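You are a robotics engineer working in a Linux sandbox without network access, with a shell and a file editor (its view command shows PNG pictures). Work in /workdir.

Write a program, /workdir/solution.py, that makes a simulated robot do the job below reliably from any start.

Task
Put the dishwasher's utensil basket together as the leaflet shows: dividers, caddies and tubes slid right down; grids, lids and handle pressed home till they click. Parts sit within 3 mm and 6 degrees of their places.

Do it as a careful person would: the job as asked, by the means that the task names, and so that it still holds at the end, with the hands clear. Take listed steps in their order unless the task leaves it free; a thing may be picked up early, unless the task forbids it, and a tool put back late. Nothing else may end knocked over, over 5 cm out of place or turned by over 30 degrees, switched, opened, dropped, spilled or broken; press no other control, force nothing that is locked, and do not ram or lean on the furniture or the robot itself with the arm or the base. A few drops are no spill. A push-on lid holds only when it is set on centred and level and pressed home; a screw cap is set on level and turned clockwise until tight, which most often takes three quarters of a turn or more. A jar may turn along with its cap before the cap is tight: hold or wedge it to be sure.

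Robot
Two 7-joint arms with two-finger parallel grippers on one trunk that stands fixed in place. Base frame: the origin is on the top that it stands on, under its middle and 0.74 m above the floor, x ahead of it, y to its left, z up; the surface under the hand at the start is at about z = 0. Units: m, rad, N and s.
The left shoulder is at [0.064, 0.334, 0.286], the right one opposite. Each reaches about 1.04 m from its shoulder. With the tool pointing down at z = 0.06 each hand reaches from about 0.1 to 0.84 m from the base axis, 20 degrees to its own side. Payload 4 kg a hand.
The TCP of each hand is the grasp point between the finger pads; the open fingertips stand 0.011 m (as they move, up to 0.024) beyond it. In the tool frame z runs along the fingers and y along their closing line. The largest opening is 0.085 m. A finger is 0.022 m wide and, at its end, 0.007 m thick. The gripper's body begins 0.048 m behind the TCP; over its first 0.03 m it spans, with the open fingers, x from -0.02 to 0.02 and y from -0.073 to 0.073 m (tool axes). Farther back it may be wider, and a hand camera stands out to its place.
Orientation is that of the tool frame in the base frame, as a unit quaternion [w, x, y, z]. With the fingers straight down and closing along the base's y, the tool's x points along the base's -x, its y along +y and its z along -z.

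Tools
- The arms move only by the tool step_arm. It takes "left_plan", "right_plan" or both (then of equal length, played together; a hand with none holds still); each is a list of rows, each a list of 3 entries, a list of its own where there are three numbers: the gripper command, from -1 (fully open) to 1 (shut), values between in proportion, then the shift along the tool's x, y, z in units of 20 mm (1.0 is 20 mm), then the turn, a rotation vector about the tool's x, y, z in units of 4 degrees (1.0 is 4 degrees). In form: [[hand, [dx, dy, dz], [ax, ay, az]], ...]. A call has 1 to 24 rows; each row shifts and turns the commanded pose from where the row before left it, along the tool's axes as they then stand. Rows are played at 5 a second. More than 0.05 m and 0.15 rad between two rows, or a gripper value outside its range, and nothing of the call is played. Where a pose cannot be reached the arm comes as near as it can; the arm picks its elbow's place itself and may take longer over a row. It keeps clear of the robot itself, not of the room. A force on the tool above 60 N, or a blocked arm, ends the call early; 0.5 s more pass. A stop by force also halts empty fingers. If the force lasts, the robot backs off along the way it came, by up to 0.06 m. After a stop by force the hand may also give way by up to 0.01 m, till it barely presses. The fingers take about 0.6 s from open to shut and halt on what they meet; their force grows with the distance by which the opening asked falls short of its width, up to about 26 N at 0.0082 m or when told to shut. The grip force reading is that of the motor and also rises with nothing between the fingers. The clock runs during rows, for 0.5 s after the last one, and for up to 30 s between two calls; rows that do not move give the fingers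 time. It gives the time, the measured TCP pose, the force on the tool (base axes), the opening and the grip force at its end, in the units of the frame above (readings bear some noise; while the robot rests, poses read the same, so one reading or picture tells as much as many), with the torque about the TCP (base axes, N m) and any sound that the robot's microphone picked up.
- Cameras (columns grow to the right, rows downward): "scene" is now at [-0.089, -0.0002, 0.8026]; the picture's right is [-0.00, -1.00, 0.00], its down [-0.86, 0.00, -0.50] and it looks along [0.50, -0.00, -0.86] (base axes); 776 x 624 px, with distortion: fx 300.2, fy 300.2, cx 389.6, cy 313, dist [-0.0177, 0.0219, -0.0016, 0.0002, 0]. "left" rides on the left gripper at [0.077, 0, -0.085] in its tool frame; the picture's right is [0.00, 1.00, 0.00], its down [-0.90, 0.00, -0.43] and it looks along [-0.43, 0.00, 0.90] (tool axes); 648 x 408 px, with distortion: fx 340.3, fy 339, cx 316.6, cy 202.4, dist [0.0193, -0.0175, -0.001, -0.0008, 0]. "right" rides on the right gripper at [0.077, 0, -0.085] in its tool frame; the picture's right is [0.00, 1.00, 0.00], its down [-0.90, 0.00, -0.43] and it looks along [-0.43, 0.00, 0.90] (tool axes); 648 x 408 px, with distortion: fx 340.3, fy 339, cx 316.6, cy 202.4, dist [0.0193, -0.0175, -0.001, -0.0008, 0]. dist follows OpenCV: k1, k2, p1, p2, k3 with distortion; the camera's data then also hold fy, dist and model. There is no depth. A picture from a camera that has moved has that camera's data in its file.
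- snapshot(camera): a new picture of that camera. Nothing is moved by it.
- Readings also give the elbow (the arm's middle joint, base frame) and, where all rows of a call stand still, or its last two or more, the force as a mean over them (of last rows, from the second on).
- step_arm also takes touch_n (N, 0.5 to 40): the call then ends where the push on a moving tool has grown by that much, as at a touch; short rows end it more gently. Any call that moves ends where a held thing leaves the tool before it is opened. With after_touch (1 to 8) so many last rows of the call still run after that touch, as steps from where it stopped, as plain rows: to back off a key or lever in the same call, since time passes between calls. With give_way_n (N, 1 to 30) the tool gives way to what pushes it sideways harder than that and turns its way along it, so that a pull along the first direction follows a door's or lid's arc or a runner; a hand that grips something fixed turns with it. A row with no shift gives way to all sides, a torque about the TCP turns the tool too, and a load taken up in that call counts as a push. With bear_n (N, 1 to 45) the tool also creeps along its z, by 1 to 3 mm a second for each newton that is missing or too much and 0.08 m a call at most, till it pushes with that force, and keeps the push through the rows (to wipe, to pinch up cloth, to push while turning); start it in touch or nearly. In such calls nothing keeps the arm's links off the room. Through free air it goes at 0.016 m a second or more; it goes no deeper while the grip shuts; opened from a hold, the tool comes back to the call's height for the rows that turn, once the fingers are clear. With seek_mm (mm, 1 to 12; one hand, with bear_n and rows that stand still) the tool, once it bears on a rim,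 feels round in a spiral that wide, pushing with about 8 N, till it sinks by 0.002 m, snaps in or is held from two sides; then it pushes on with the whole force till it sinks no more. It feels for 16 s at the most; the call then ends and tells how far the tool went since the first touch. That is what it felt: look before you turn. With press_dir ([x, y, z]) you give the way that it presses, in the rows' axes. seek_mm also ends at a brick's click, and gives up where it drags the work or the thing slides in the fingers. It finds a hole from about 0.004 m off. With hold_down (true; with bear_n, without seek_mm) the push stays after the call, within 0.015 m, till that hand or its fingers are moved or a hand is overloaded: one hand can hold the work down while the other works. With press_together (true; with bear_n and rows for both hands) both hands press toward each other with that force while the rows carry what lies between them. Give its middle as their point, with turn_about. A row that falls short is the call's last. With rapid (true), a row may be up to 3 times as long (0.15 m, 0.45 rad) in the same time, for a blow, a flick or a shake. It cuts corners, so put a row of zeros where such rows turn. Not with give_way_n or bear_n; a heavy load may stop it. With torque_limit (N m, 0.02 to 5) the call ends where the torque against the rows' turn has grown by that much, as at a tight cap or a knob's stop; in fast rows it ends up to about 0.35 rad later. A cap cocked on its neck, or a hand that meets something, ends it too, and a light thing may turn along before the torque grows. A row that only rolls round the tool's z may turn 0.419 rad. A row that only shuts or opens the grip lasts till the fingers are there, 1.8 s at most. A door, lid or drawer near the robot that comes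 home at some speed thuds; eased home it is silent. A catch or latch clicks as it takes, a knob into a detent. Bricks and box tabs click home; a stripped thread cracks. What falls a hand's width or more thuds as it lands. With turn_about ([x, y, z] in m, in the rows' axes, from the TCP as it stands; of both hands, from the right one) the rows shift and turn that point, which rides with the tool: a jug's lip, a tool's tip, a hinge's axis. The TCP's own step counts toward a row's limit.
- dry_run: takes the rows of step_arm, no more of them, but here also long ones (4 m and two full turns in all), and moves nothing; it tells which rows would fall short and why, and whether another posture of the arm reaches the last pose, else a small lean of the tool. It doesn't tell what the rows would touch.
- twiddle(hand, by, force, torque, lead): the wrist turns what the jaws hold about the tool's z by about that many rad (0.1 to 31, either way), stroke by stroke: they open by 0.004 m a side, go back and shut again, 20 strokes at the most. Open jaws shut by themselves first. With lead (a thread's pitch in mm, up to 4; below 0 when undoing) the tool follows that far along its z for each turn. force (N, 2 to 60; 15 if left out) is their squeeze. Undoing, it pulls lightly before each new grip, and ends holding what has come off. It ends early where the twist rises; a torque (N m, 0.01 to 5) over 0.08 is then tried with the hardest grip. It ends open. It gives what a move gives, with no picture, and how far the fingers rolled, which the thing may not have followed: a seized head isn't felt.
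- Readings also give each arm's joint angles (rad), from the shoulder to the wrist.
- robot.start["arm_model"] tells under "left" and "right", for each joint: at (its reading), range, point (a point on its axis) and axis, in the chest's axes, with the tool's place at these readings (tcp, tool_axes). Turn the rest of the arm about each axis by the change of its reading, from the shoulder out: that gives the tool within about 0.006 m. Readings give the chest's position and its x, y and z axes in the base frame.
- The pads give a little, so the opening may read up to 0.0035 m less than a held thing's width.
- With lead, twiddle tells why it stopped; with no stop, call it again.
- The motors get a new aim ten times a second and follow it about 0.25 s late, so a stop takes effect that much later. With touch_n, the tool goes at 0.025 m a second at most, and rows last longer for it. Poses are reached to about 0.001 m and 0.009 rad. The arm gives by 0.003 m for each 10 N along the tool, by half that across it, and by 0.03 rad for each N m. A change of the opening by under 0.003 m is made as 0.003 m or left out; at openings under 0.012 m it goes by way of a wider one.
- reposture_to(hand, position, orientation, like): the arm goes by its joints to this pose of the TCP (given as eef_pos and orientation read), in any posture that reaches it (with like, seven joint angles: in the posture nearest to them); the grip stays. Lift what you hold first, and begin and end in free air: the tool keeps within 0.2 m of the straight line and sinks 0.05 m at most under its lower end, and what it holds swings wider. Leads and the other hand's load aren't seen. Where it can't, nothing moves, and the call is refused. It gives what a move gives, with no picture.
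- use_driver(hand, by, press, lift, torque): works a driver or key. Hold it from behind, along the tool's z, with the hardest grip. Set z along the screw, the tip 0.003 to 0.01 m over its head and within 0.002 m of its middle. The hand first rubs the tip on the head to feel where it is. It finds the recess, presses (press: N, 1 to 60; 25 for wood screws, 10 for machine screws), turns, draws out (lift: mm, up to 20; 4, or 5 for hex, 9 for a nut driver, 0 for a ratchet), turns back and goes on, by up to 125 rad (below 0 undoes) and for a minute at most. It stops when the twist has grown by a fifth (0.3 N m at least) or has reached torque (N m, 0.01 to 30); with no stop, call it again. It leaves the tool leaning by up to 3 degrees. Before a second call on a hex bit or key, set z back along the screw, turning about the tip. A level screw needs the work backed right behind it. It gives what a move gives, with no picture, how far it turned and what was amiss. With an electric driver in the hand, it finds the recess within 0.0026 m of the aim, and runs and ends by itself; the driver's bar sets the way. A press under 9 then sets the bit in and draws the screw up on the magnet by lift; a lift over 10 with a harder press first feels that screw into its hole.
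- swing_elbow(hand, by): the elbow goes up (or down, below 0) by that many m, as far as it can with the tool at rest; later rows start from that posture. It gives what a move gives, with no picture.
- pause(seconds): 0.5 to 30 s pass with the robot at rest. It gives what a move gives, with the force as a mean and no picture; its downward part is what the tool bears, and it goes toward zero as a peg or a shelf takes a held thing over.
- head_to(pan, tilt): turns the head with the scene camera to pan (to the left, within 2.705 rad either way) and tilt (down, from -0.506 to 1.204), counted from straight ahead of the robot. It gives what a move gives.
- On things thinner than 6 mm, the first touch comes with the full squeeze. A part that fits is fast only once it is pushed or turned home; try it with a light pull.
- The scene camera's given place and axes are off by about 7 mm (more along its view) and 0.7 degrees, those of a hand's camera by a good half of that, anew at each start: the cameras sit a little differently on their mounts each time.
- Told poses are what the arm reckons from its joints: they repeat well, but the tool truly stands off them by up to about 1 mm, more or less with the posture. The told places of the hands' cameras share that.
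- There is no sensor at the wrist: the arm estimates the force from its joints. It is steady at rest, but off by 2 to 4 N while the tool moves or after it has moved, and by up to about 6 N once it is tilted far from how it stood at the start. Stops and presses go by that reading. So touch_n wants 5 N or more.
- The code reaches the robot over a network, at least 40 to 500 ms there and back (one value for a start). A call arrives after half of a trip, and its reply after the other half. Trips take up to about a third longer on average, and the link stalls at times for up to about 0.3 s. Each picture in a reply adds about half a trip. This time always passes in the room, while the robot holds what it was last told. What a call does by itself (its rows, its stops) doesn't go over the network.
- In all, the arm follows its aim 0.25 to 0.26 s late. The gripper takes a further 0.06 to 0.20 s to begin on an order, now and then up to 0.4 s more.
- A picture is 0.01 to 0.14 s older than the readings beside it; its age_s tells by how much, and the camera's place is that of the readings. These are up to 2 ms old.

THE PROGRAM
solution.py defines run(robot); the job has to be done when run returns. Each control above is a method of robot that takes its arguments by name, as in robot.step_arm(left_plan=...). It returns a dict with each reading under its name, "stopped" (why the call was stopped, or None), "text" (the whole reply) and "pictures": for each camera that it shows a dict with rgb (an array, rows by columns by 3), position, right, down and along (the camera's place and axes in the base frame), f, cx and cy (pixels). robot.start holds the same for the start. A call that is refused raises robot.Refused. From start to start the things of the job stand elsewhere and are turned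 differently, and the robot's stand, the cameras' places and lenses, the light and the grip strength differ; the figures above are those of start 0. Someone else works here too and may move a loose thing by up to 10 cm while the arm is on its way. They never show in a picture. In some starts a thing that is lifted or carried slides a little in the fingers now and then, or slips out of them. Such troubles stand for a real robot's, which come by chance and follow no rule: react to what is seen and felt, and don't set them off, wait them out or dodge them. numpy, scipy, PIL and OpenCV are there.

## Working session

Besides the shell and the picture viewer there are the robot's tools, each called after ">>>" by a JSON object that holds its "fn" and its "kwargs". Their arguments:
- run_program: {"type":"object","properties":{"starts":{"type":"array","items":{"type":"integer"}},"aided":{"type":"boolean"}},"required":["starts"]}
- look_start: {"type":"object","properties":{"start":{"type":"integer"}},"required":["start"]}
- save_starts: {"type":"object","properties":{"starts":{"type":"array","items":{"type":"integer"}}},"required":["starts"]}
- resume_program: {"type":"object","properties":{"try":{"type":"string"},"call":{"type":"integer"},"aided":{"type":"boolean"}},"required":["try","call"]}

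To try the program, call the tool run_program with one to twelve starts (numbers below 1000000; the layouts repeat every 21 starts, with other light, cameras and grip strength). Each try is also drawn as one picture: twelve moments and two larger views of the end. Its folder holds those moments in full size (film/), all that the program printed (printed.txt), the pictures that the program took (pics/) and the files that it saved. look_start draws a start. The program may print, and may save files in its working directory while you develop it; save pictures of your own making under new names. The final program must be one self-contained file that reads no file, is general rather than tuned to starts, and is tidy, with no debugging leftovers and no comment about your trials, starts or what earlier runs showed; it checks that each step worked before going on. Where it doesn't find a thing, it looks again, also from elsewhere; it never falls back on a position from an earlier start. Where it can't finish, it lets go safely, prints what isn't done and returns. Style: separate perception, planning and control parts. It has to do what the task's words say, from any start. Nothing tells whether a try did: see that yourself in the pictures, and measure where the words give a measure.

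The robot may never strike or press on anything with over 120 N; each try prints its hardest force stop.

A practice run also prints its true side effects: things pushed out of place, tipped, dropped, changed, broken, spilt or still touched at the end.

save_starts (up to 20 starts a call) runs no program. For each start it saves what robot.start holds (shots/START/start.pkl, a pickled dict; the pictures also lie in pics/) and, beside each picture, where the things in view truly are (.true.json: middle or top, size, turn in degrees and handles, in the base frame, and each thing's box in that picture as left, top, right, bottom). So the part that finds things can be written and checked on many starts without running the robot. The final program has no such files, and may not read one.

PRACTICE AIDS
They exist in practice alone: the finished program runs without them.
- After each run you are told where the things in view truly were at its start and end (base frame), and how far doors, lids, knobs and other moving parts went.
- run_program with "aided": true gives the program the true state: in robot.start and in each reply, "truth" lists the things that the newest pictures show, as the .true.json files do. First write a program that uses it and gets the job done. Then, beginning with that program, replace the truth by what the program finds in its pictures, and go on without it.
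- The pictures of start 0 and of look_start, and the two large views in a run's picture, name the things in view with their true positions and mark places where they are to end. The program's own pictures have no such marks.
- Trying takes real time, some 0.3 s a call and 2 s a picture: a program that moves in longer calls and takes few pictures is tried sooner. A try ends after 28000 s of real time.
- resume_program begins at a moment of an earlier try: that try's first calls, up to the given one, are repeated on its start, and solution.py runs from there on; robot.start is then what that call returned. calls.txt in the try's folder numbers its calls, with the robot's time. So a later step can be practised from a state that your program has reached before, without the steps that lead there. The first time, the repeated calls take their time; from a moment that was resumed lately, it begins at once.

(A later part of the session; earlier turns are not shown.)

```bash
cd /workdir/dev; cat src/l_job.py
```

```text
from k_fitter import *  #DEV


# ======================================================================
# The job
# ======================================================================

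PATIENCE = 40       # looks, moves and tries that may go by without a part being seated


class GivenUp(Exception):
    pass


class Job:
    def __init__(self, robot):
        readings = dict(robot.start)
        self.arms = [Arm(robot, readings, name) for name in ("left", "right")]
        self.world = World()
        self.space = Space(self.world, self.arms)
        self.planner = Planner(self.world, self.space)
        self.pilot = Pilot(self.space)
        self.scout = Scout(self.world, self.space, self.pilot)
        self.handler = Handler(self.world, self.space, self.pilot)
        self.fitter = Fitter(self.world, self.space, self.pilot, self.handler)
        self.doubtful_place = None      # where to look before going on
        self.basket_place = None        # where the basket stood before it was lifted
        self.searches, self.slides, self.tippings = 0, 0, 0

    def run(self):
        try:
            self.scout.first_look()
            while self.world.next_seats():
                self.fill_one_seat()
        except Exception as reason:
            print("Stopped:", reason)
            note(traceback.format_exc())  #LOG
        self.finish()

    def fill_one_seat(self):
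        seats = self.world.next_seats()
        self.searches, self.planner.failed = 0, []
        for _ in range(PATIENCE):
            try:
                self.advance(self.world.next_seats())
            except Trouble as trouble:
                note("TROUBLE", trouble)  #LOG
                self.doubtful_place = self.doubtful_place if trouble.place is None else trouble.place
                if isinstance(trouble, Slipped) and trouble.body is not self.world.basket:
                    self.world.things.remove(trouble.body)
            if any(seat.part for seat in seats):
                return
        raise GivenUp(f"a {seats[0].shape.name} could not be put in")

    def advance(self, seats):
        """Does the next thing that is needed to fill one of the seats."""
        world, shape = self.world, seats[0].shape
        if self.doubtful_place is not None:
            return self.look_again()
        holder = next((arm for arm in self.arms if arm.load), None)
        if holder:
            return self.pass_on(holder, seats)
        parts = world.loose(shape)
        for seat, part in product(seats, parts):
            home = world.host(seat).pose @ seat.pose
            if world.lodges_in(seat, part) and (seat.clicked or not self.planner.failures_at(home)):
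                with self.remembering(home):
                    return self.press_home(seat, part)
        if world.missing(shape) and (self.searches < 3 or not parts):
            return self.search(shape)
        strays = list(filter(world.is_astray, parts))
        if not strays:
            self.make_room()
        pick = self.planner.best_pick(strays or parts, seats)
        if strays and shape in INNER_PARTS and (pick is None or len(self.planner.failed) > 1):
            return self.tip_out()
        if pick is None:
            return self.free_up(max(strays or parts, key=lambda part: part.middle[2]))
        note_pick(pick)  #LOG
        with self.remembering(pick.part.pose @ pick.grip.pose):
            self.handler.pick(pick)
        return self.pass_on(pick.arm, seats)

    def look_again(self):
        place, self.doubtful_place = self.doubtful_place, None
        self.scout.look_around(place)

    @contextmanager
    def remembering(self, pose):
        """Notes a failure against this pose, so that another way is tried next."""
        try:
            yield
        except Slipped:
            raise
        except Trouble:
            self.planner.failed.append(pose)
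            raise

    def pass_on(self, arm, seats):
        """Takes the held part to a seat, or to where it can be gripped better."""
        part = arm.load
        placing = part.shape is seats[0].shape and self.planner.onward(arm, part, arm.grip, seats)
        note_placing(placing)  #LOG
        if not placing:
            return self.lay_down(arm)
        if placing.seat:
            with self.remembering(self.world.host(placing.seat).pose @ placing.goal @ arm.grip.pose):
                return self.fitter.mount(arm, placing)
        arm.grip = replace(arm.grip, changes=arm.grip.changes + 1)
        with self.remembering(placing.goal @ arm.grip.pose):
            return self.handler.hand_over(arm, placing) if placing.taking else self.handler.set_down(arm, placing.goal)

    def lay_down(self, arm):
        if arm.load is self.world.basket:
            goal = self.planner.basket_return(arm, self.basket_place)
            note("basket back", tw(self.basket_place, goal))  #LOG
        else:
            goal = self.planner.laying(arm, arm.load, arm.grip)
        if goal is None:
            raise GivenUp(f"there is no room to lay the {arm.load.shape.name} down")
        with self.remembering(goal @ arm.grip.pose):
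            self.handler.set_down(arm, goal)
        self.doubtful_place = goal[:3, 3]

    def free_up(self, part):
        """Where no hand gets at a part: slides the basket away from it, or else drags it into the open."""
        if any(self.make_room([Solid(part.pose, part.shape.bounds, room * MM)]) for room in (80, 45)):
            self.doubtful_place = part.middle
            return
        plan = self.planner.dragging(part)
        if not plan:
            self.planner.failed = []
            raise Trouble(f"no hand gets at the {part.shape.name}", part.middle)
        pick, move = plan
        note("drag", pick.arm.name, np.round(part.middle, 3), np.round(move, 3), round(pick.cost, 1))  #LOG
        self.planner.failed.append(part.pose @ pick.grip.pose)
        self.doubtful_place = part.middle + move / 2
        self.handler.drag(pick, move)

    def press_home(self, seat, part):
        pick = cheapest(self.planner.picks(part, seating_grips(part.shape)))
        if pick is None:
            raise Trouble(f"no hand gets at the {part.shape.name} to press it home")
        self.fitter.press_home(pick, seat)
        self.fitter.confirm(self.scout.views_of(part.middle), seat, part)

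    def search(self, shape):
        """Looks over the whole table for a part; if it isn't there, it may be hidden in the basket."""
        self.searches += 1
        if self.searches > 4:
            raise GivenUp(f"a {shape.name} is nowhere to be seen")
        if self.searches % 2 == 0 and shape in INNER_PARTS:
            self.tip_out()
        else:
            self.scout.search_table(0.3 + 0.04 * self.searches)

    def tip_out(self):
        """Pours what lies loose in the basket onto the table."""
        world, self.tippings = self.world, self.tippings + 1
        if self.tippings > 6:
            raise GivenUp("tipping the basket out doesn't help")
        for seat in [seat for seat in world.seats if seat.part and seat.shape is DIVIDER]:
            self.lay_aside(world.vacate(seat))
        strays = [part for shape in PARTS for part in world.loose(shape) if world.is_astray(part)]
        plan = self.planner.pouring()
        note("tip out", plan and (plan[0].arm.name, plan[1], np.round(plan[0].grip.pose[:3, 3] / MM)))  #LOG
        if plan is None:
            raise GivenUp("the basket can't be tipped out")
        (pick, spot, tools), self.basket_place = plan, world.basket.pose
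        with self.remembering(pick.part.pose @ pick.grip.pose):
            self.handler.pick(pick)
        world.things = [body for body in world.things if body not in strays]
        self.doubtful_place = (spot + self.basket_place[:3, 3]) / 2
        with self.remembering(tools[0]):
            self.handler.pour(pick.arm, tools)
        self.planner.failed = []

    def lay_aside(self, divider):
        """Takes a divider from its slot to the table if a hand gets at it, lest it fall out on another part."""
        pick = cheapest(self.planner.picks(divider, seating_grips(DIVIDER)))
        if pick:
            note_pick(pick)  #LOG
            with suppress(Trouble):
                self.handler.draw_out(pick)
            if pick.arm.load:
                self.lay_down(pick.arm)
                self.look_again()

    def make_room(self, in_the_way=()):
        """Slides the basket aside if it is too near other things or these solids; tells whether it did."""
        plan = self.slides < 6 and self.planner.basket_slide(list(in_the_way))
        if plan:
            pick, goal = plan
            self.slides += 1
            note("slide basket", pick.arm.name, tw(self.world.basket.pose, goal))  #LOG
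            with self.remembering(pick.part.pose @ pick.grip.pose):
                self.handler.slide_basket(pick, goal)
        return bool(plan)

    def finish(self):
        """Lets go of whatever is held, takes the hands clear and tells what is left to do."""
        for arm, release in product(self.arms, (self.lay_down, self.handler.set_down_below)):
            with suppress(Exception):
                if arm.load:
                    release(arm)
        for arm in self.arms:
            with suppress(Exception):
                self.pilot.make_way_for(arm)
        left = [seat.shape.name for seat in self.world.seats if not seat.part]
        print("Not done: " + ", ".join(left) if left else "The basket is put together.")


def run(robot):
    Job(robot).run()
```

```bash
cd /workdir/dev; cat src/k_fitter.py
```

```text
from j_scout import *  #DEV


# ======================================================================
# Control: taking hold and letting go
# ======================================================================

class Handler:
    def __init__(self, world, space, pilot):
        self.world, self.space, self.pilot = world, space, pilot

    def see(self, views, body):
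        """Updates the pose of a thing that is about where it was; tells whether the views show it there."""
        others = [other for other in self.world.things if other is not body]
        standing = body in self.world.assembly
        if standing:
            self.world.put(body, levelled(body.pose))
        seen, merit = follow(views, body, others, STANDING if standing else STILL if is_upright(body) else LYING)
        if body.shape in (CADDY, TUBE) and not standing and merit > 0.7 * LIKELY:
            turned, turned_merit = check_turn(views, seen, others)
            if turned_merit > merit and gap_between(seen.pose, turned.pose)[1] > 4 * DEG:
                seen, merit = turned, turned_merit
        STATE['host'] = merit  #LOG
        if not standing or merit < LIKELY:  #LOG
            note("see", body.shape.name, round(merit, 2), tw(body.pose, seen.pose), off_truth(seen))  #LOG
        if merit < LIKELY + 0.1 * (not standing):
            return False
        self.world.put(body, seen.pose)
        return True

    def see_from_aside(self, arm, body):
        """A picture of the body from another side than the hand's camera is on."""
        obstacles, side = self.space.obstacles(arm), heading(arm.aim)
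        poses = (look_pose(arm, body.middle, side + turned * DEG, 55 * DEG, 0.3)
                 for turned in (60, -60, 120, -120, 180))
        return [self.pilot.picture_from(arm, pose)
                for pose in islice((pose for pose in poses if self.space.reachable(arm, pose, obstacles)), 1)]

    def close_in(self, arm, body, grip):
        """Brings the open hand before the body, as a last look shows it."""
        start, views = body.pose, []
        for _ in range(3):
            before = body.pose
            views.append(self.pilot.picture_from(arm, body.pose @ grip.backed()))
            if not self.see(views, body):
                views += self.see_from_aside(arm, body) if len(views) == 1 else []
                if not self.see(views, body):
                    raise Trouble(f"the {body.shape.name} isn't where it was", body.middle)
            distance, angle = gap_between(start @ grip.pose, body.pose @ grip.pose)
            if distance > 12 * MM or angle > 12 * DEG:
                raise Trouble(f"the {body.shape.name} isn't as it was")
            distance, angle = gap_between(before @ grip.pose, body.pose @ grip.pose)
            if distance < 2.5 * MM and angle < 3 * DEG:
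                break
        self.pilot.travel(arm, body.pose @ grip.backed())

    @staticmethod
    def straddle(arm, goal, grip):
        """Gets the fingers over a thing that is barely narrower than they open: one goes first and nudges it."""
        tip = shift(0, grip.opening / 2, fingertip(grip.opening))
        rolled = tip @ turn(x=6 * DEG) @ inverse(tip)
        outside = goal @ shift(y=4 * MM) @ rolled
        arm.feel(outside @ shift(z=-25 * MM), outside @ shift(z=-6 * MM))
        arm.feel(outside @ shift(z=4 * MM), stride=1 * MM)
        nudged = frame(-7 * MM * goal[:3, 1]) @ arm.aim
        arm.feel(nudged, nudged @ inverse(rolled), stride=2 * MM, touch=12.0)

    def take_hold(self, arm, body, grip):
        arm.set_fingers(grip.opening)
        self.close_in(arm, body, grip)
        self.pilot.ensure_room(arm, body.pose @ grip.backed(0.1), [body])
        start, goal = arm.aim, body.pose @ grip.pose
        if grip.opening - grip.width < 5 * MM:
            self.straddle(arm, goal, grip)
        else:
            arm.feel(goal)
        if gap_between(arm.pose, goal)[0] < 6 * MM:
            arm.set_fingers(grip.width - 12 * MM)
            note("gripped", arm.opening, tw(goal, arm.pose))  #LOG
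            if arm.has_between_pads(grip.width):
                arm.load, arm.grip = body, grip
                return
        note("missed", arm.opening, tw(goal, arm.pose))  #LOG
        arm.set_fingers(grip.opening)
        arm.move(start, stride=12 * MM)
        raise Trouble(f"the fingers didn't close on the {body.shape.name}", body.middle)

    def pick(self, pick):
        self.pilot.make_way_for(pick.arm)
        self.take_hold(pick.arm, pick.part, pick.grip)
        pick.arm.rise(20 * MM, stride=7 * MM)

    def draw_out(self, pick):
        """Takes a part out of its slot, going by where the basket is seen."""
        arm, basket = pick.arm, self.world.basket
        self.pilot.make_way_for(arm)
        self.take_hold(arm, basket, replace(pick.grip, pose=inverse(basket.pose) @ pick.part.pose @ pick.grip.pose))
        arm.load, arm.grip = pick.part, pick.grip
        arm.rise(HANDLING[pick.part.shape].mouth + 10 * MM, stride=7 * MM)

    def see_held(self, arm, views):
        """Updates how the load lies in the hand; tells whether the views show it."""
        body, tool = arm.load, views[0].tool
        merit = see_in_hand(views, body, arm.held, self.world.things)
        STATE['held'] = merit  #LOG
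        if merit > LIKELY:
            arm.grip = arm.grip.slid_to(inverse(between_pads(body, inverse(tool) @ body.pose, arm.held)))
        body.pose = tool @ arm.held
        return merit > LIKELY

    @staticmethod
    def let_go(arm, share=1.0):
        """Opens the fingers a little and draws them off."""
        body, grip, arm.load = arm.load, arm.grip, None
        arm.set_fingers(grip.width + 10 * MM)
        arm.move(frame(share * body.pose[:3, :3] @ grip.retreat) @ arm.aim, stride=12 * MM)

    def set_down(self, arm, goal):
        """Lowers the load to the table."""
        self.pilot.make_way_for(arm)
        self.see_held(arm, [self.pilot.picture_from(arm, shift(z=30 * MM) @ goal @ arm.grip.pose)])
        self.pilot.ensure_room(arm, shift(z=6 * MM) @ goal @ arm.grip.pose)
        arm.feel(*(shift(z=height) @ goal @ arm.grip.pose for height in (20 * MM, -8 * MM)), stride=2 * MM)
        arm.rise(1 * MM)
        self.let_go(arm)

    def set_down_below(self, arm):
        """Lowers the load onto whatever is under it."""
        arm.feel(shift(z=-arm.load.middle[2]) @ arm.aim)
        self.let_go(arm)

    def hand_over(self, arm, placing):
        taker, part = self.space.other(arm), arm.load
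        self.pilot.make_way_for(arm)
        self.pilot.travel(arm, placing.goal @ arm.grip.pose)
        taker.set_fingers(placing.taking.opening)
        self.see_held(arm, [self.pilot.picture(arm),
                            self.pilot.picture_from(taker, part.pose @ placing.taking.backed(2))])
        taker.feel(part.pose @ placing.taking.backed())
        self.take_hold(taker, part, placing.taking)
        self.let_go(arm, share=2)

    def drag(self, pick, move):
        """Bears on a part with the shut fingers and draws it along the table."""
        arm, part = pick.arm, pick.part
        self.pilot.make_way_for(arm)
        arm.set_fingers(0)
        self.close_in(arm, part, pick.grip)
        arm.feel(*(shift(z=height) @ part.pose @ pick.grip.pose for height in (8 * MM, -25 * MM)), stride=2 * MM)
        note("  bearing", arm.read("ft_force"), arm.pose[:3, 3])  #LOG
        arm.move(frame(move) @ arm.aim, stride=3 * MM, bear_n=8.0, press_dir=(-arm.aim[2, :3]).tolist())
        note("  bearing", arm.read("ft_force"), arm.pose[:3, 3])  #LOG
        arm.aim = arm.pose
        part.pose = frame(move) @ part.pose
        arm.rise(40 * MM)

    def slide_basket(self, pick, goal):
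        arm, basket = pick.arm, self.world.basket
        self.pilot.make_way_for(arm)
        self.take_hold(arm, basket, pick.grip)
        start = basket.pose
        arm.feel(goal @ pick.grip.pose, touch=12.0)
        self.let_go(arm)
        reached, basket.pose = basket.pose, start
        self.world.put(basket, reached)
        self.see([self.pilot.picture(arm)], basket)
        note("slid", round(STATE['host'], 2), tw(goal, basket.pose))  #LOG

    def pour(self, arm, tools):
        """Takes the held basket through these poses of the tool, and back at the height of the last one."""
        self.pilot.travel(arm, tools[0])
        for tool in tools[1:]:
            self.swing_with(arm, tool)
            arm.picture()  #LOG
        for tool in tools[-4::-2]:
            self.swing_with(arm, shift(z=max(0.0, (tools[-1] - tool)[2, 3])) @ tool)

    @staticmethod
    def swing_with(arm, goal):
        joints = arm.kinematics.solve(goal, arm.joints)
        if joints is None or arm.swing(joints, goal):
            arm.feel(goal, touch=20.0)


# ======================================================================
# Control: putting a part into its seat
# ======================================================================

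# Shifts of the aim, in the part's x and y, for one try after another.
TRIES = np.array([(0, 0), (0, 0), (1, 0), (-1, 0), (0, 1), (0, -1), (2, 0), (-2, 0)]) * MM


class Fitter:
    def __init__(self, world, space, pilot, handler):
        self.world, self.space, self.pilot, self.handler = world, space, pilot, handler

    def agree_on_basket(self, views):
        """Brings the views in line with one another by the basket, which they all show."""
        world, told = self.world, [view.pose for view in views]
        others = [body for body in world.things if body is not world.basket]
        for _ in range(2):
            seen = Body(world.basket.shape, levelled(world.basket.pose))
            merit = register(views, seen, others)
            STATE['host'] = merit  #LOG
            if merit > LIKELY + 0.1:
                return world.put(world.basket, seen.pose)
            note("basket?", round(merit, 2), tw(world.basket.pose, seen.pose))  #LOG
            for view, pose in zip(views, told):
                view.pose = pose
            self.handler.see(views, world.basket)
        raise Trouble("the basket isn't where it was", world.basket.middle)

    def see_host(self, views, seat):
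        self.agree_on_basket(views)
        if seat.on:
            seat.on.part.pose = self.world.basket.pose @ seat.on.pose
            fit_alone(views, seat.on.part, self.world.things, HANGING, REGISTERED)

    def look_at_work(self, cameras, seat):
        """Sees the held part and its seat's host in the same pictures; gives the part's pose."""
        world, arm, part, host = self.world, cameras[0], cameras[0].load, self.world.host(seat)
        views = [self.pilot.picture(each) for each in cameras]
        held, before = arm.held, host.pose  #LOG
        self.see_host(views, seat)
        views[0].tool = tool = views[0].pose @ inverse(arm.camera @ arm.mount)
        if not (self.handler.see_held(arm, views) and arm.grip.seating):
            arm.grip = replace(arm.grip, seating=False)
            arm.feel(shift(z=60 * MM) @ arm.aim, touch=15.0)
            raise Trouble(f"the {part.shape.name} isn't held as it was")
        seen = Body(host.shape, host.pose)
        fit(views, {part: Play(tool, in_hand_spread(part)), seen: Play(seen.pose, HANGING if seat.on else STANDING)},
            [body for body in world.things if body is not host], work_spreads(views))
        world.put(host, seen.pose)
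        note("work", np.round([STATE['held'], STATE['host']], 2), "held", tw(held, inverse(tool) @ part.pose), "host", tw(before, host.pose))  #LOG
        return part.pose

    def line_up(self, cameras, seat, wanted, key):
        """Brings the held part to the wanted pose, which is given in the frame of the seat's host."""
        arm, host = cameras[0], self.world.host(seat)
        for leeway in np.arange(0.6, 1.1, 0.1) * MM:
            pose = self.look_at_work(cameras, seat)
            miss = twist_between(pose @ key, host.pose @ wanted @ key)
            note("  miss", tw(wanted @ key, inverse(host.pose) @ pose @ key))  #LOG
            turned = np.abs(miss[3:]).max() > (0.6 if HANDLING[arm.load.shape].plate else 1.2) * DEG
            if not turned and np.abs(miss[:2]).max() < leeway and abs(miss[2]) < 1.2 * MM:
                break
            arm.feel(host.pose @ wanted @ inverse(pose) @ arm.aim if turned else frame(miss[:3].round(3)) @ arm.aim)

    def post_watcher(self, arm, ready, seated):
        """Brings the other hand's camera to see the held part at its seat; gives the hands that look."""
        watcher, shape = self.space.other(arm), arm.load.shape
        points = [HANDLING[shape].key + 8 * MM * corners_of(np.array([[-1] * 3, [1] * 3])), corners_of(shape.bounds)]
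        watcher.set_fingers(WIDEST)
        poses = self.space.watch_poses(watcher, apply(ready, np.concatenate(points)), seated @ arm.grip.pose)
        for pose in islice(poses, 3):
            with suppress(Trouble):
                self.pilot.travel(watcher, pose)
                note("  watcher", np.round(pose[:3, 3], 2))  #LOG
                return [arm, watcher]
        note("  watcher", False)  #LOG
        self.pilot.park(watcher)
        return [arm]

    def put_in(self, arm, seat, goal):
        """Lines the held part up with its seat and slides it down; gives the hands that look on."""
        host, handling = self.world.host(seat), HANDLING[seat.shape]
        mouth, camera_side = handling.mouth, arm.grip.pose[1, 0] > 0
        key = (HALF_TURN if handling.plate and not camera_side else np.eye(4)) @ frame(handling.key)

        def place(height, along=0.0, tilt=0.0, out=0.0):
            return shift(z=height) @ goal @ key @ shift(out, along) @ turn(x=-tilt) @ inverse(key)

        corner_first = (-1.3 * MM, 4 * DEG) if handling.plate else (0.0, 0.0)
        ready, aside = place(mouth + 5 * MM, *corner_first), 4 * MM * handling.railed
        high = place(CARRY_HEIGHT - (host.pose @ goal)[2, 3], *corner_first, out=aside)
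        entry = [place(mouth - 5 * MM)]
        if handling.plate:
            entry = [place(mouth - 1.5 * MM, *corner_first), place(mouth - 4 * MM, 0.7 * MM, 4 * DEG),
                     place(mouth - 8 * MM, 1.2 * MM, 4 * DEG), place(mouth - 9 * MM, 0.8 * MM)]
        self.pilot.make_way_for(arm)
        self.pilot.travel(arm, host.pose @ high @ arm.grip.pose)
        cameras = self.post_watcher(arm, host.pose @ ready, host.pose @ goal)
        way_down = [high, place(mouth + 5 * MM, *corner_first, out=aside)]
        for change in TRIES:
            self.look_at_work(cameras, seat)
            self.pilot.ensure_room(arm, host.pose @ goal @ arm.grip.pose)
            arm.feel(*(host.pose @ pose @ arm.grip.pose for pose in way_down))
            way_down = way_down[-1:]
            self.line_up(cameras, seat, ready, key)
            lined_up, base = arm.aim, shift(*change) @ inverse(host.pose @ ready) @ arm.aim
            stopped = arm.feel(*(host.pose @ pose @ base for pose in (ready, *entry)), stride=1 * MM)
            note("  entry", stopped and stopped[:30], tw(goal, inverse(host.pose) @ arm.pose @ arm.held))  #LOG
            if not stopped and self.slide_down(arm, host.pose @ goal @ key, key):
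                return cameras
            arm.move(shift(z=(lined_up - arm.aim)[2, 3] + 4 * MM) @ arm.aim, stride=5 * MM)
        raise Trouble(f"the {seat.shape.name} doesn't go in", host.middle)

    @staticmethod
    def slide_down(arm, key_goal, key):
        """Lowers the part till it stands on something; tells whether it has gone in."""
        def height():
            return (arm.load.pose @ key - key_goal)[2, 3]

        for _ in range(3):
            if height() < 12 * MM or not arm.feel(shift(z=8 * MM - height()) @ arm.aim, stride=4 * MM):
                arm.feel(shift(z=-10 * MM - height()) @ arm.aim, stride=1 * MM)
            note("  down", round(height() / MM, 1), arm.read("ft_force"))  #LOG
            if height() < 3.5 * MM:
                return True
            if height() > HANDLING[arm.load.shape].mouth - 15 * MM:
                return False
        return height() < 20 * MM

    def confirm(self, views, seat, part):
        """Notes the seat as filled if the part has clicked or the views show it right down."""
        world, host = self.world, self.world.host(seat)
        self.see_host(views, seat)
        home = min((host.pose @ seat.pose @ way for way in HANDLING[part.shape].turns),
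                   key=lambda pose: gap_between(pose, part.pose)[1])
        merit = see_in_seat(views, part, home, world.things)
        note("  seat", round(merit, 2), np.round(self.world.offset(seat, part) / ((MM,) * 3 + (DEG,) * 3), 1), off_truth(part))  #LOG
        if not (seat.clicked or merit > (FAINT if part.shape is DIVIDER else LIKELY) and world.is_home(seat, part)):
            raise Trouble(f"the {part.shape.name} isn't home", part.middle)
        world.fill(seat, part)

    @staticmethod
    @contextmanager
    def listening(arm, seat):
        """Takes a click that is heard meanwhile as the seat's."""
        arm.clicked = False
        try:
            yield
        finally:
            seat.clicked |= arm.clicked and HANDLING[seat.shape].clicks

    def mount(self, arm, placing):
        part, seat, clicks = arm.load, placing.seat, HANDLING[arm.load.shape].clicks
        with self.listening(arm, seat):
            cameras = self.put_in(arm, seat, placing.goal)
            if clicks:
                arm.press(32.0)
                note("  pressed", arm.clicked)  #LOG
            self.handler.let_go(arm, share=1.15)
        if clicks and not seat.clicked:
            raise Trouble(f"the {part.shape.name} didn't click", part.middle)
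        self.confirm([self.pilot.picture(each) for each in cameras], seat, part)

    def press_home(self, pick, seat):
        """Presses on the top of a part that sits loosely in its seat, with the fingers shut."""
        arm, part, shape = pick.arm, pick.part, pick.part.shape
        self.pilot.make_way_for(arm)
        arm.set_fingers(0)
        self.pilot.travel(arm, part.pose @ pick.grip.backed())
        start, top = arm.aim, (-23.5 * MM * (shape is CADDY) - 10.5 * MM * (shape is TUBE), 0, shape.bounds[1, 2])
        touching = frame(apply(part.pose, top), start[:3, :3]) @ shift(z=-fingertip(0))
        with self.listening(arm, seat):
            arm.feel(shift(z=15 * MM) @ touching, shift(z=-15 * MM) @ touching, stride=2 * MM)
            lowest = arm.press(32.0 if HANDLING[shape].clicks else 15.0)
            note("  pressed on", arm.clicked, round(((lowest - touching)[2, 3] + self.world.offset(seat, part)[2]) / MM, 1))  #LOG
            arm.move(start, stride=12 * MM)
        if (touching - lowest)[2, 3] > self.world.offset(seat, part)[2] + 6 * MM:
            raise Trouble(f"no {shape.name} is to be felt in its seat", part.middle)
```

```bash
cd /workdir/dev; cat src/j_scout.py src/i_arm.py
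```

```text
from i_arm import *  #DEV


# ======================================================================
# Control: finding out where things are
# ======================================================================

WORK_AREA = np.array([[0.0, -0.62], [0.6, 0.8]])
SURVEY = {"left": ((0.62, -90), (0.40, -90), (0.18, -90), (0.36, 90)),
          "right": ((-0.46, 90), (-0.24, 90), (-0.02, 90), (-0.15, -90))}
PARTS = (CADDY, TUBE, SPOON_GRID, FORK_GRID, LID, DIVIDER, HANDLE)


class Scout:
    def __init__(self, world, space, pilot):
        self.world, self.space, self.pilot = world, space, pilot
        self.azimuth = 0.0

    def sweep(self, x):
        """Pictures of the whole table, by hand."""
        views = {}
        for arm in self.space.arms:
            self.pilot.make_way_for(arm)
            arm.set_fingers(WIDEST)
            poses = [shift(x, y, 0.32) @ turn(z=yaw * DEG) @ DOWN for y, yaw in SURVEY[arm.name]]
            views[arm] = [self.pilot.picture_from(arm, pose) for pose in poses
                          if self.space.reachable(arm, pose, self.space.obstacles(arm))]
        return views

    def first_look(self):
        for x in (0.34, 0.42, 0.28):
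            views = self.sweep(x)
            found = find(sum(views.values(), []), BASKET, [], WORK_AREA, 1, spread=STANDING, view_spread=UNCALIBRATED)
            if found:
                break
        else:
            raise Trouble("the basket is nowhere to be seen")
        self.world.basket, self.world.things = found[0], found
        close = [view for arm in self.space.arms[::-1] for view in self.calibrate_camera(arm, views[arm])]
        turn_basket_right(close, self.world.basket)
        note("basket", MATCH)  #LOG
        self.take_stock(sum(views.values(), close), WORK_AREA)
        self.space.unknown = []

    def calibrate_camera(self, arm, earlier):
        """Finds the error of the camera's mount from views of the basket, and gives those views."""
        self.pilot.make_way_for(arm)
        basket = self.world.basket
        front = heading(basket.pose) + np.pi / 2 * np.sign(np.sin(heading(basket.pose)))
        for farther in (0, 0.03, 0.06):
            poses = [self.space.viewpoint(arm, basket.middle, front + turned * DEG, elevation * DEG, distance + farther)
                     for turned, elevation, distance in ((0, 48, 0.33), (90, 58, 0.3), (180, 82, 0.27), (270, 58, 0.3))]
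            views = self.pictures_from(arm, [pose for pose in poses if pose is not None])
            mount = calibrate(views, basket) if len(views) > 2 else None
            note("mount", arm.name, len(views), mount is not None and tw(np.eye(4), mount))  #LOG
            if mount is not None:
                arm.mount = mount
                for view in earlier:
                    view.pose = view.told @ mount
                return views
        raise Trouble(f"the {arm.name} camera doesn't make out the basket")

    def views_of(self, point, count=4):
        """Pictures of a place from several sides, which are not the same as last time."""
        self.azimuth += 35 * DEG
        sides = [(self.azimuth + turned * DEG, elevation * DEG) for elevation in (62, 78)
                 for turned in (0, 180, 90, 270, 45, 225, 135, 315)]
        plans = {}
        for arm in [arm for arm in self.space.arms if not arm.load]:
            obstacles = self.space.obstacles(arm, parked=True)
            poses = (look_pose(arm, point, *side, 0.33) for side in sides)
            plans[arm] = list(islice((pose for pose in poses if self.space.reachable(arm, pose, obstacles)), count))
        arm = max(plans, key=lambda arm: len(plans[arm]) - abs(np.linalg.norm(point - arm.kinematics.shoulder) - 0.5))
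        if not plans[arm]:
            raise Trouble("no camera gets near enough to the place")
        self.pilot.make_way_for(arm)
        arm.set_fingers(WIDEST)
        return self.pictures_from(arm, plans[arm])

    def pictures_from(self, arm, poses):
        by_wrist_roll = sorted(poses, key=lambda pose: arm.kinematics.solve(pose)[6])
        return [self.pilot.picture_from(arm, pose) for pose in by_wrist_roll]

    def take_stock(self, views, area):
        """Adds the things that stand in the area and are not known yet."""
        things = self.world.things
        if self.world.missing(LEAFLET):
            things += find(views, LEAFLET, things, area + ((0.3, 0), (0.2, 0)), 1, LEAFLET_LEAN, range(-40, 41, 5))
        for shape in (*PARTS[:4], TRAY, *PARTS[4:]):
            trays = self.world.loose(TRAY) if HANDLING.get(shape, COVER).plate else []
            for where in [*(area_around(tray.middle, 0.16) for tray in trays), area]:
                if self.world.missing(shape):
                    things += find(views, shape, things, where, self.world.missing(shape))
        note_world(self.world)  #LOG

    def recheck(self, views):
        """Follows the known things that these views show; forgets those that are gone or have to be found anew."""
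        world = self.world
        held = [arm.load for arm in self.space.arms]
        if world.basket not in held and agreement(views, world.basket, world.things)[1] > 300:
            self.follow_basket(views)
        for body in [body for shape in (*PARTS, TRAY) for body in world.loose(shape) if body not in held]:
            seeing = best_views(views, body, world.things, 3)
            if seeing and share_in_sight(seeing, body, world.things) > 0.6:
                seen, merit = follow(seeing, body, world.things, STILL if is_upright(body) else LYING)
                note("  recheck", body.shape.name, round(merit, 2), tw(body.pose, seen.pose))  #LOG
                if merit > (LIKELY if is_upright(body) else SURE):
                    body.pose = seen.pose
                elif body.shape is not TRAY:
                    world.things.remove(body)

    def follow_basket(self, views):
        world, basket = self.world, self.world.basket
        world.put(basket, levelled(basket.pose))
        others = [body for body in world.things if body not in world.assembly]
        body, merit = follow(views, basket, others, STANDING)
        if merit < SURE:
            poses = [basket.pose @ turn(z=yaw * DEG) for yaw in range(-45, 46, 5)]
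            farther, farther_merit = locate(views, basket.shape, poses, 0.11, others, spread=STANDING)
            if farther_merit > merit + CLEARLY:
                body, merit = farther, farther_merit
        note("  follow basket", round(merit, 2), tw(basket.pose, body.pose), off_truth(body))  #LOG
        if merit > LIKELY:
            world.put(basket, body.pose)

    def add_missing(self, views, area):
        """Looks for the parts that are not accounted for, however they may lie."""
        world = self.world
        if world.missing(DIVIDER):
            world.things += find_by_holes(views, world.things, area, world.missing(DIVIDER))
        for seat in world.next_seats():
            if world.missing(seat.shape):
                world.things += find_seated(views, seat.shape, world.host(seat).pose @ seat.pose, world.things)
        for shape in PARTS:
            if world.missing(shape):
                world.things += find_tumbled(views, shape, world.things, area, world.missing(shape))
        note_world(self.world)  #LOG

    def look_around(self, place):
        """Brings what is known about a place up to date."""
        views = self.views_of(np.array([*place[:2], 0.03]))
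        self.recheck(views)
        self.add_missing(views, area_around(place, 0.2))

    def search_table(self, x):
        views = sum(self.sweep(x).values(), [])
        self.recheck(views)
        self.add_missing(views, WORK_AREA)
        self.take_stock(views, WORK_AREA)
from h_ways import *  #DEV


# ======================================================================
# Control: one arm
# ======================================================================

TOUCH = 8.0


class Trouble(Exception):
    """A step didn't work at this place; the job looks there and tries anew."""

    def __init__(self, text, place=None):
        super().__init__(text)
        self.place = place


class Arm:
    def __init__(self, robot, readings, name):
        self.robot, self.readings, self.name = robot, readings, name
        chest = frame(readings["chest position"], np.transpose(readings["chest axes"]))
        self.kinematics = Kinematics(readings["arm_model"][name], chest)
        self.load, self.grip = None, None       # the body in the fingers, and how it is held
        self.command, self.clicked = -1.0, False
        self.mount, self.camera = np.eye(4), np.eye(4)
        told = self.picture().told
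        self.aim, self.camera = self.pose, inverse(self.pose) @ told

    def read(self, key):
        return np.array(self.readings[f"{self.name}_{key}"])

    @property
    def pose(self):
        return frame(self.read("eef_pos"), Rotation.from_quat(np.roll(self.read("orientation"), -1)).as_matrix())

    @property
    def joints(self):
        return self.read("joint angles")

    @property
    def opening(self):
        return float(self.read("opening"))

    @property
    def held(self):
        """The load's pose in the tool frame."""
        return inverse(self.grip.pose)

    def has_between_pads(self, width):
        return max(0.4 * width, width - 6 * MM) < self.opening < width + 3 * MM

    def call(self, control, **arguments):
        """Runs one of the robot's controls; tells why it stopped short, or None."""
        reply = getattr(self.robot, control)(**arguments)
        self.readings.update(reply)
        self.clicked |= any(sound in str(reply.get("heard")) for sound in ("snap", "click"))
        note_reply(self, control, arguments, reply)  #LOG
        if reply["stopped"]:
            self.aim = self.pose
        if self.load:
            self.load.pose = self.pose @ self.held
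            if self.opening < self.grip.width and not self.has_between_pads(self.grip.width):
                lost, self.load = self.load, None
                raise Slipped(lost)
        return reply["stopped"]

    def play(self, rows, **options):
        return self.call("step_arm", **{f"{self.name}_plan": rows}, **options)

    def move(self, *goals, stride=25 * MM, **options):
        """Goes straight from goal to goal; tells why it stopped short, or None."""
        poses = [self.aim]
        for goal in goals:
            start = poses[-1]
            distance, angle = gap_between(start, goal)
            count = int(max(distance, angle * 0.2) / stride - 1e-6) + 1
            poses += [blend(start, goal, (k + 1) / count) for k in range(count)]
        steps = [inverse(before) @ after for before, after in zip(poses, poses[1:])]
        rows = [[self.command, (step[:3, 3] / 0.02).tolist(), (rotation_vector(step) / (4 * DEG)).tolist()]
                for step in steps]
        for first in range(0, len(rows), 24):
            self.aim = poses[min(first + 24, len(rows))]
            stopped = self.play(rows[first:first + 24], **options)
            if stopped:
                return stopped
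        return None

    def feel(self, *goals, stride=5 * MM, touch=TOUCH):
        """Like move, but slowly and only up to a touch."""
        return self.move(*goals, stride=stride, touch_n=touch)

    def rise(self, height, **options):
        return self.move(shift(z=height) @ self.aim, **options)

    def swing(self, joints, goal):
        """Goes by the joints to the goal; tells why it stopped short, or None."""
        orientation = np.roll(Rotation.from_matrix(goal[:3, :3]).as_quat(), 1)
        start, self.aim = self.aim, goal
        try:
            return self.call("reposture_to", hand=self.name, position=goal[:3, 3].tolist(),
                             orientation=orientation.tolist(), like=joints.tolist())
        except self.robot.Refused as refusal:
            note("refused", refusal)  #LOG
            self.aim = start
            return str(refusal)

    def set_fingers(self, opening):
        command = float(np.clip(1 - 2 * opening / WIDEST, -1, 1))
        if command != self.command:
            self.command = command
            self.play([[command, [0, 0, 0], [0, 0, 0]]] * 3)

    def press(self, limit):
        """Pushes down, from a touch, till a click or that force, and eases off again; gives the lowest pose."""
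        start, depth = self.aim, 0.0
        while not self.clicked and abs(self.read("ft_force")[2]) < limit and depth < 24 * MM:
            depth += 2 * MM
            self.rise(-2 * MM, stride=1 * MM)
        lowest = self.pose
        self.move(shift(z=2 * MM) @ start, stride=4 * MM)
        return lowest

    def picture(self):
        self.call("pause", seconds=0.5)
        reply = self.robot.snapshot(camera=self.name)
        view = View(reply["pictures"][self.name], self.mount)
        view.tool = view.told @ inverse(self.camera)
        note_picture(self, reply, view)  #LOG
        return view


class Slipped(Trouble):
    def __init__(self, body):
        super().__init__(f"the {body.shape.name} slipped out of the fingers", body.middle * (1, 1, 0))
        self.body = body


# ======================================================================
# Control: getting about
# ======================================================================

class Pilot:
    def __init__(self, space):
        self.space = space

    def travel(self, arm, goal):
        """Takes the hand up, across and down to the goal."""
        distance, angle = gap_between(arm.aim, goal)
        if not (distance < 0.05 and angle < 0.25 and self.space.goes_straight(arm, goal)):
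            self.swing_to(arm, self.space.raised(arm, goal))
            self.ensure_room(arm, goal)
        for _ in range(2):
            if np.allclose(arm.aim, goal) or not arm.feel(goal, touch=10.0):
                break
        distance, angle = gap_between(arm.pose, goal)
        if distance > 5 * MM or angle > 3 * DEG:
            arm.rise(20 * MM)
            raise Trouble(f"the {arm.name} hand was held up on its way", goal[:3, 3])

    def swing_to(self, arm, goal):
        lifted = self.space.raised(arm, arm.aim, arm.joints)
        if lifted is not arm.aim:
            arm.move(lifted)
        for pieces in (1, 2, 5):
            route = self.space.route(arm, goal)
            note_route(arm, route)  #LOG
            if route is None:
                break
            legs = zip([arm.joints, *route], route)
            route = [joints for ends in legs for joints in np.linspace(*ends, pieces + 1)[1:]]
            poses = [*(arm.kinematics.forward(joints)[0] for joints in route[:-1]), goal]
            if not any(map(arm.swing, route, poses)):
                return
        raise Trouble(f"the {arm.name} arm finds no way to its goal")

    def ensure_room(self, arm, goal, without=()):
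        """Turns down a goal that has shifted since it was planned, if the arm would now meet something there."""
        obstacles = [TABLE, MAST, *self.space.thing_solids(without)]
        joints = arm.kinematics.solve(goal, arm.joints)
        note_room(self.space, arm, joints, obstacles)  #LOG
        if joints is not None and not self.space.stands_clear(arm, joints, obstacles, arm.opening, -6 * MM):
            raise Trouble(f"the {arm.name} arm has no room at its goal")

    def park(self, arm):
        if gap_between(arm.aim, park_pose(arm))[0] > 0.01:
            self.travel(arm, park_pose(arm))

    def make_way_for(self, arm):
        """Parks the other arm; if this one hems that in, this one first."""
        other = self.space.other(arm)
        try:
            self.park(other)
        except Slipped:
            raise
        except Trouble:
            self.park(arm)
            self.park(other)

    def picture(self, arm):
        """A picture from where the hand is, with the robot's own parts marked as hiding."""
        view, other = arm.picture(), self.space.other(arm)
        view.blinds = [(view.tool, finger_boxes(arm.opening)), (other.pose, hand_boxes(other.opening))]
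        for each in self.space.arms:
            base = base_solid(each)
            view.blinds += [*each.kinematics.links(each.joints), (base.pose, base.boxes)]
        return view

    def picture_from(self, arm, pose):
        self.travel(arm, pose)
        return self.picture(arm)
```

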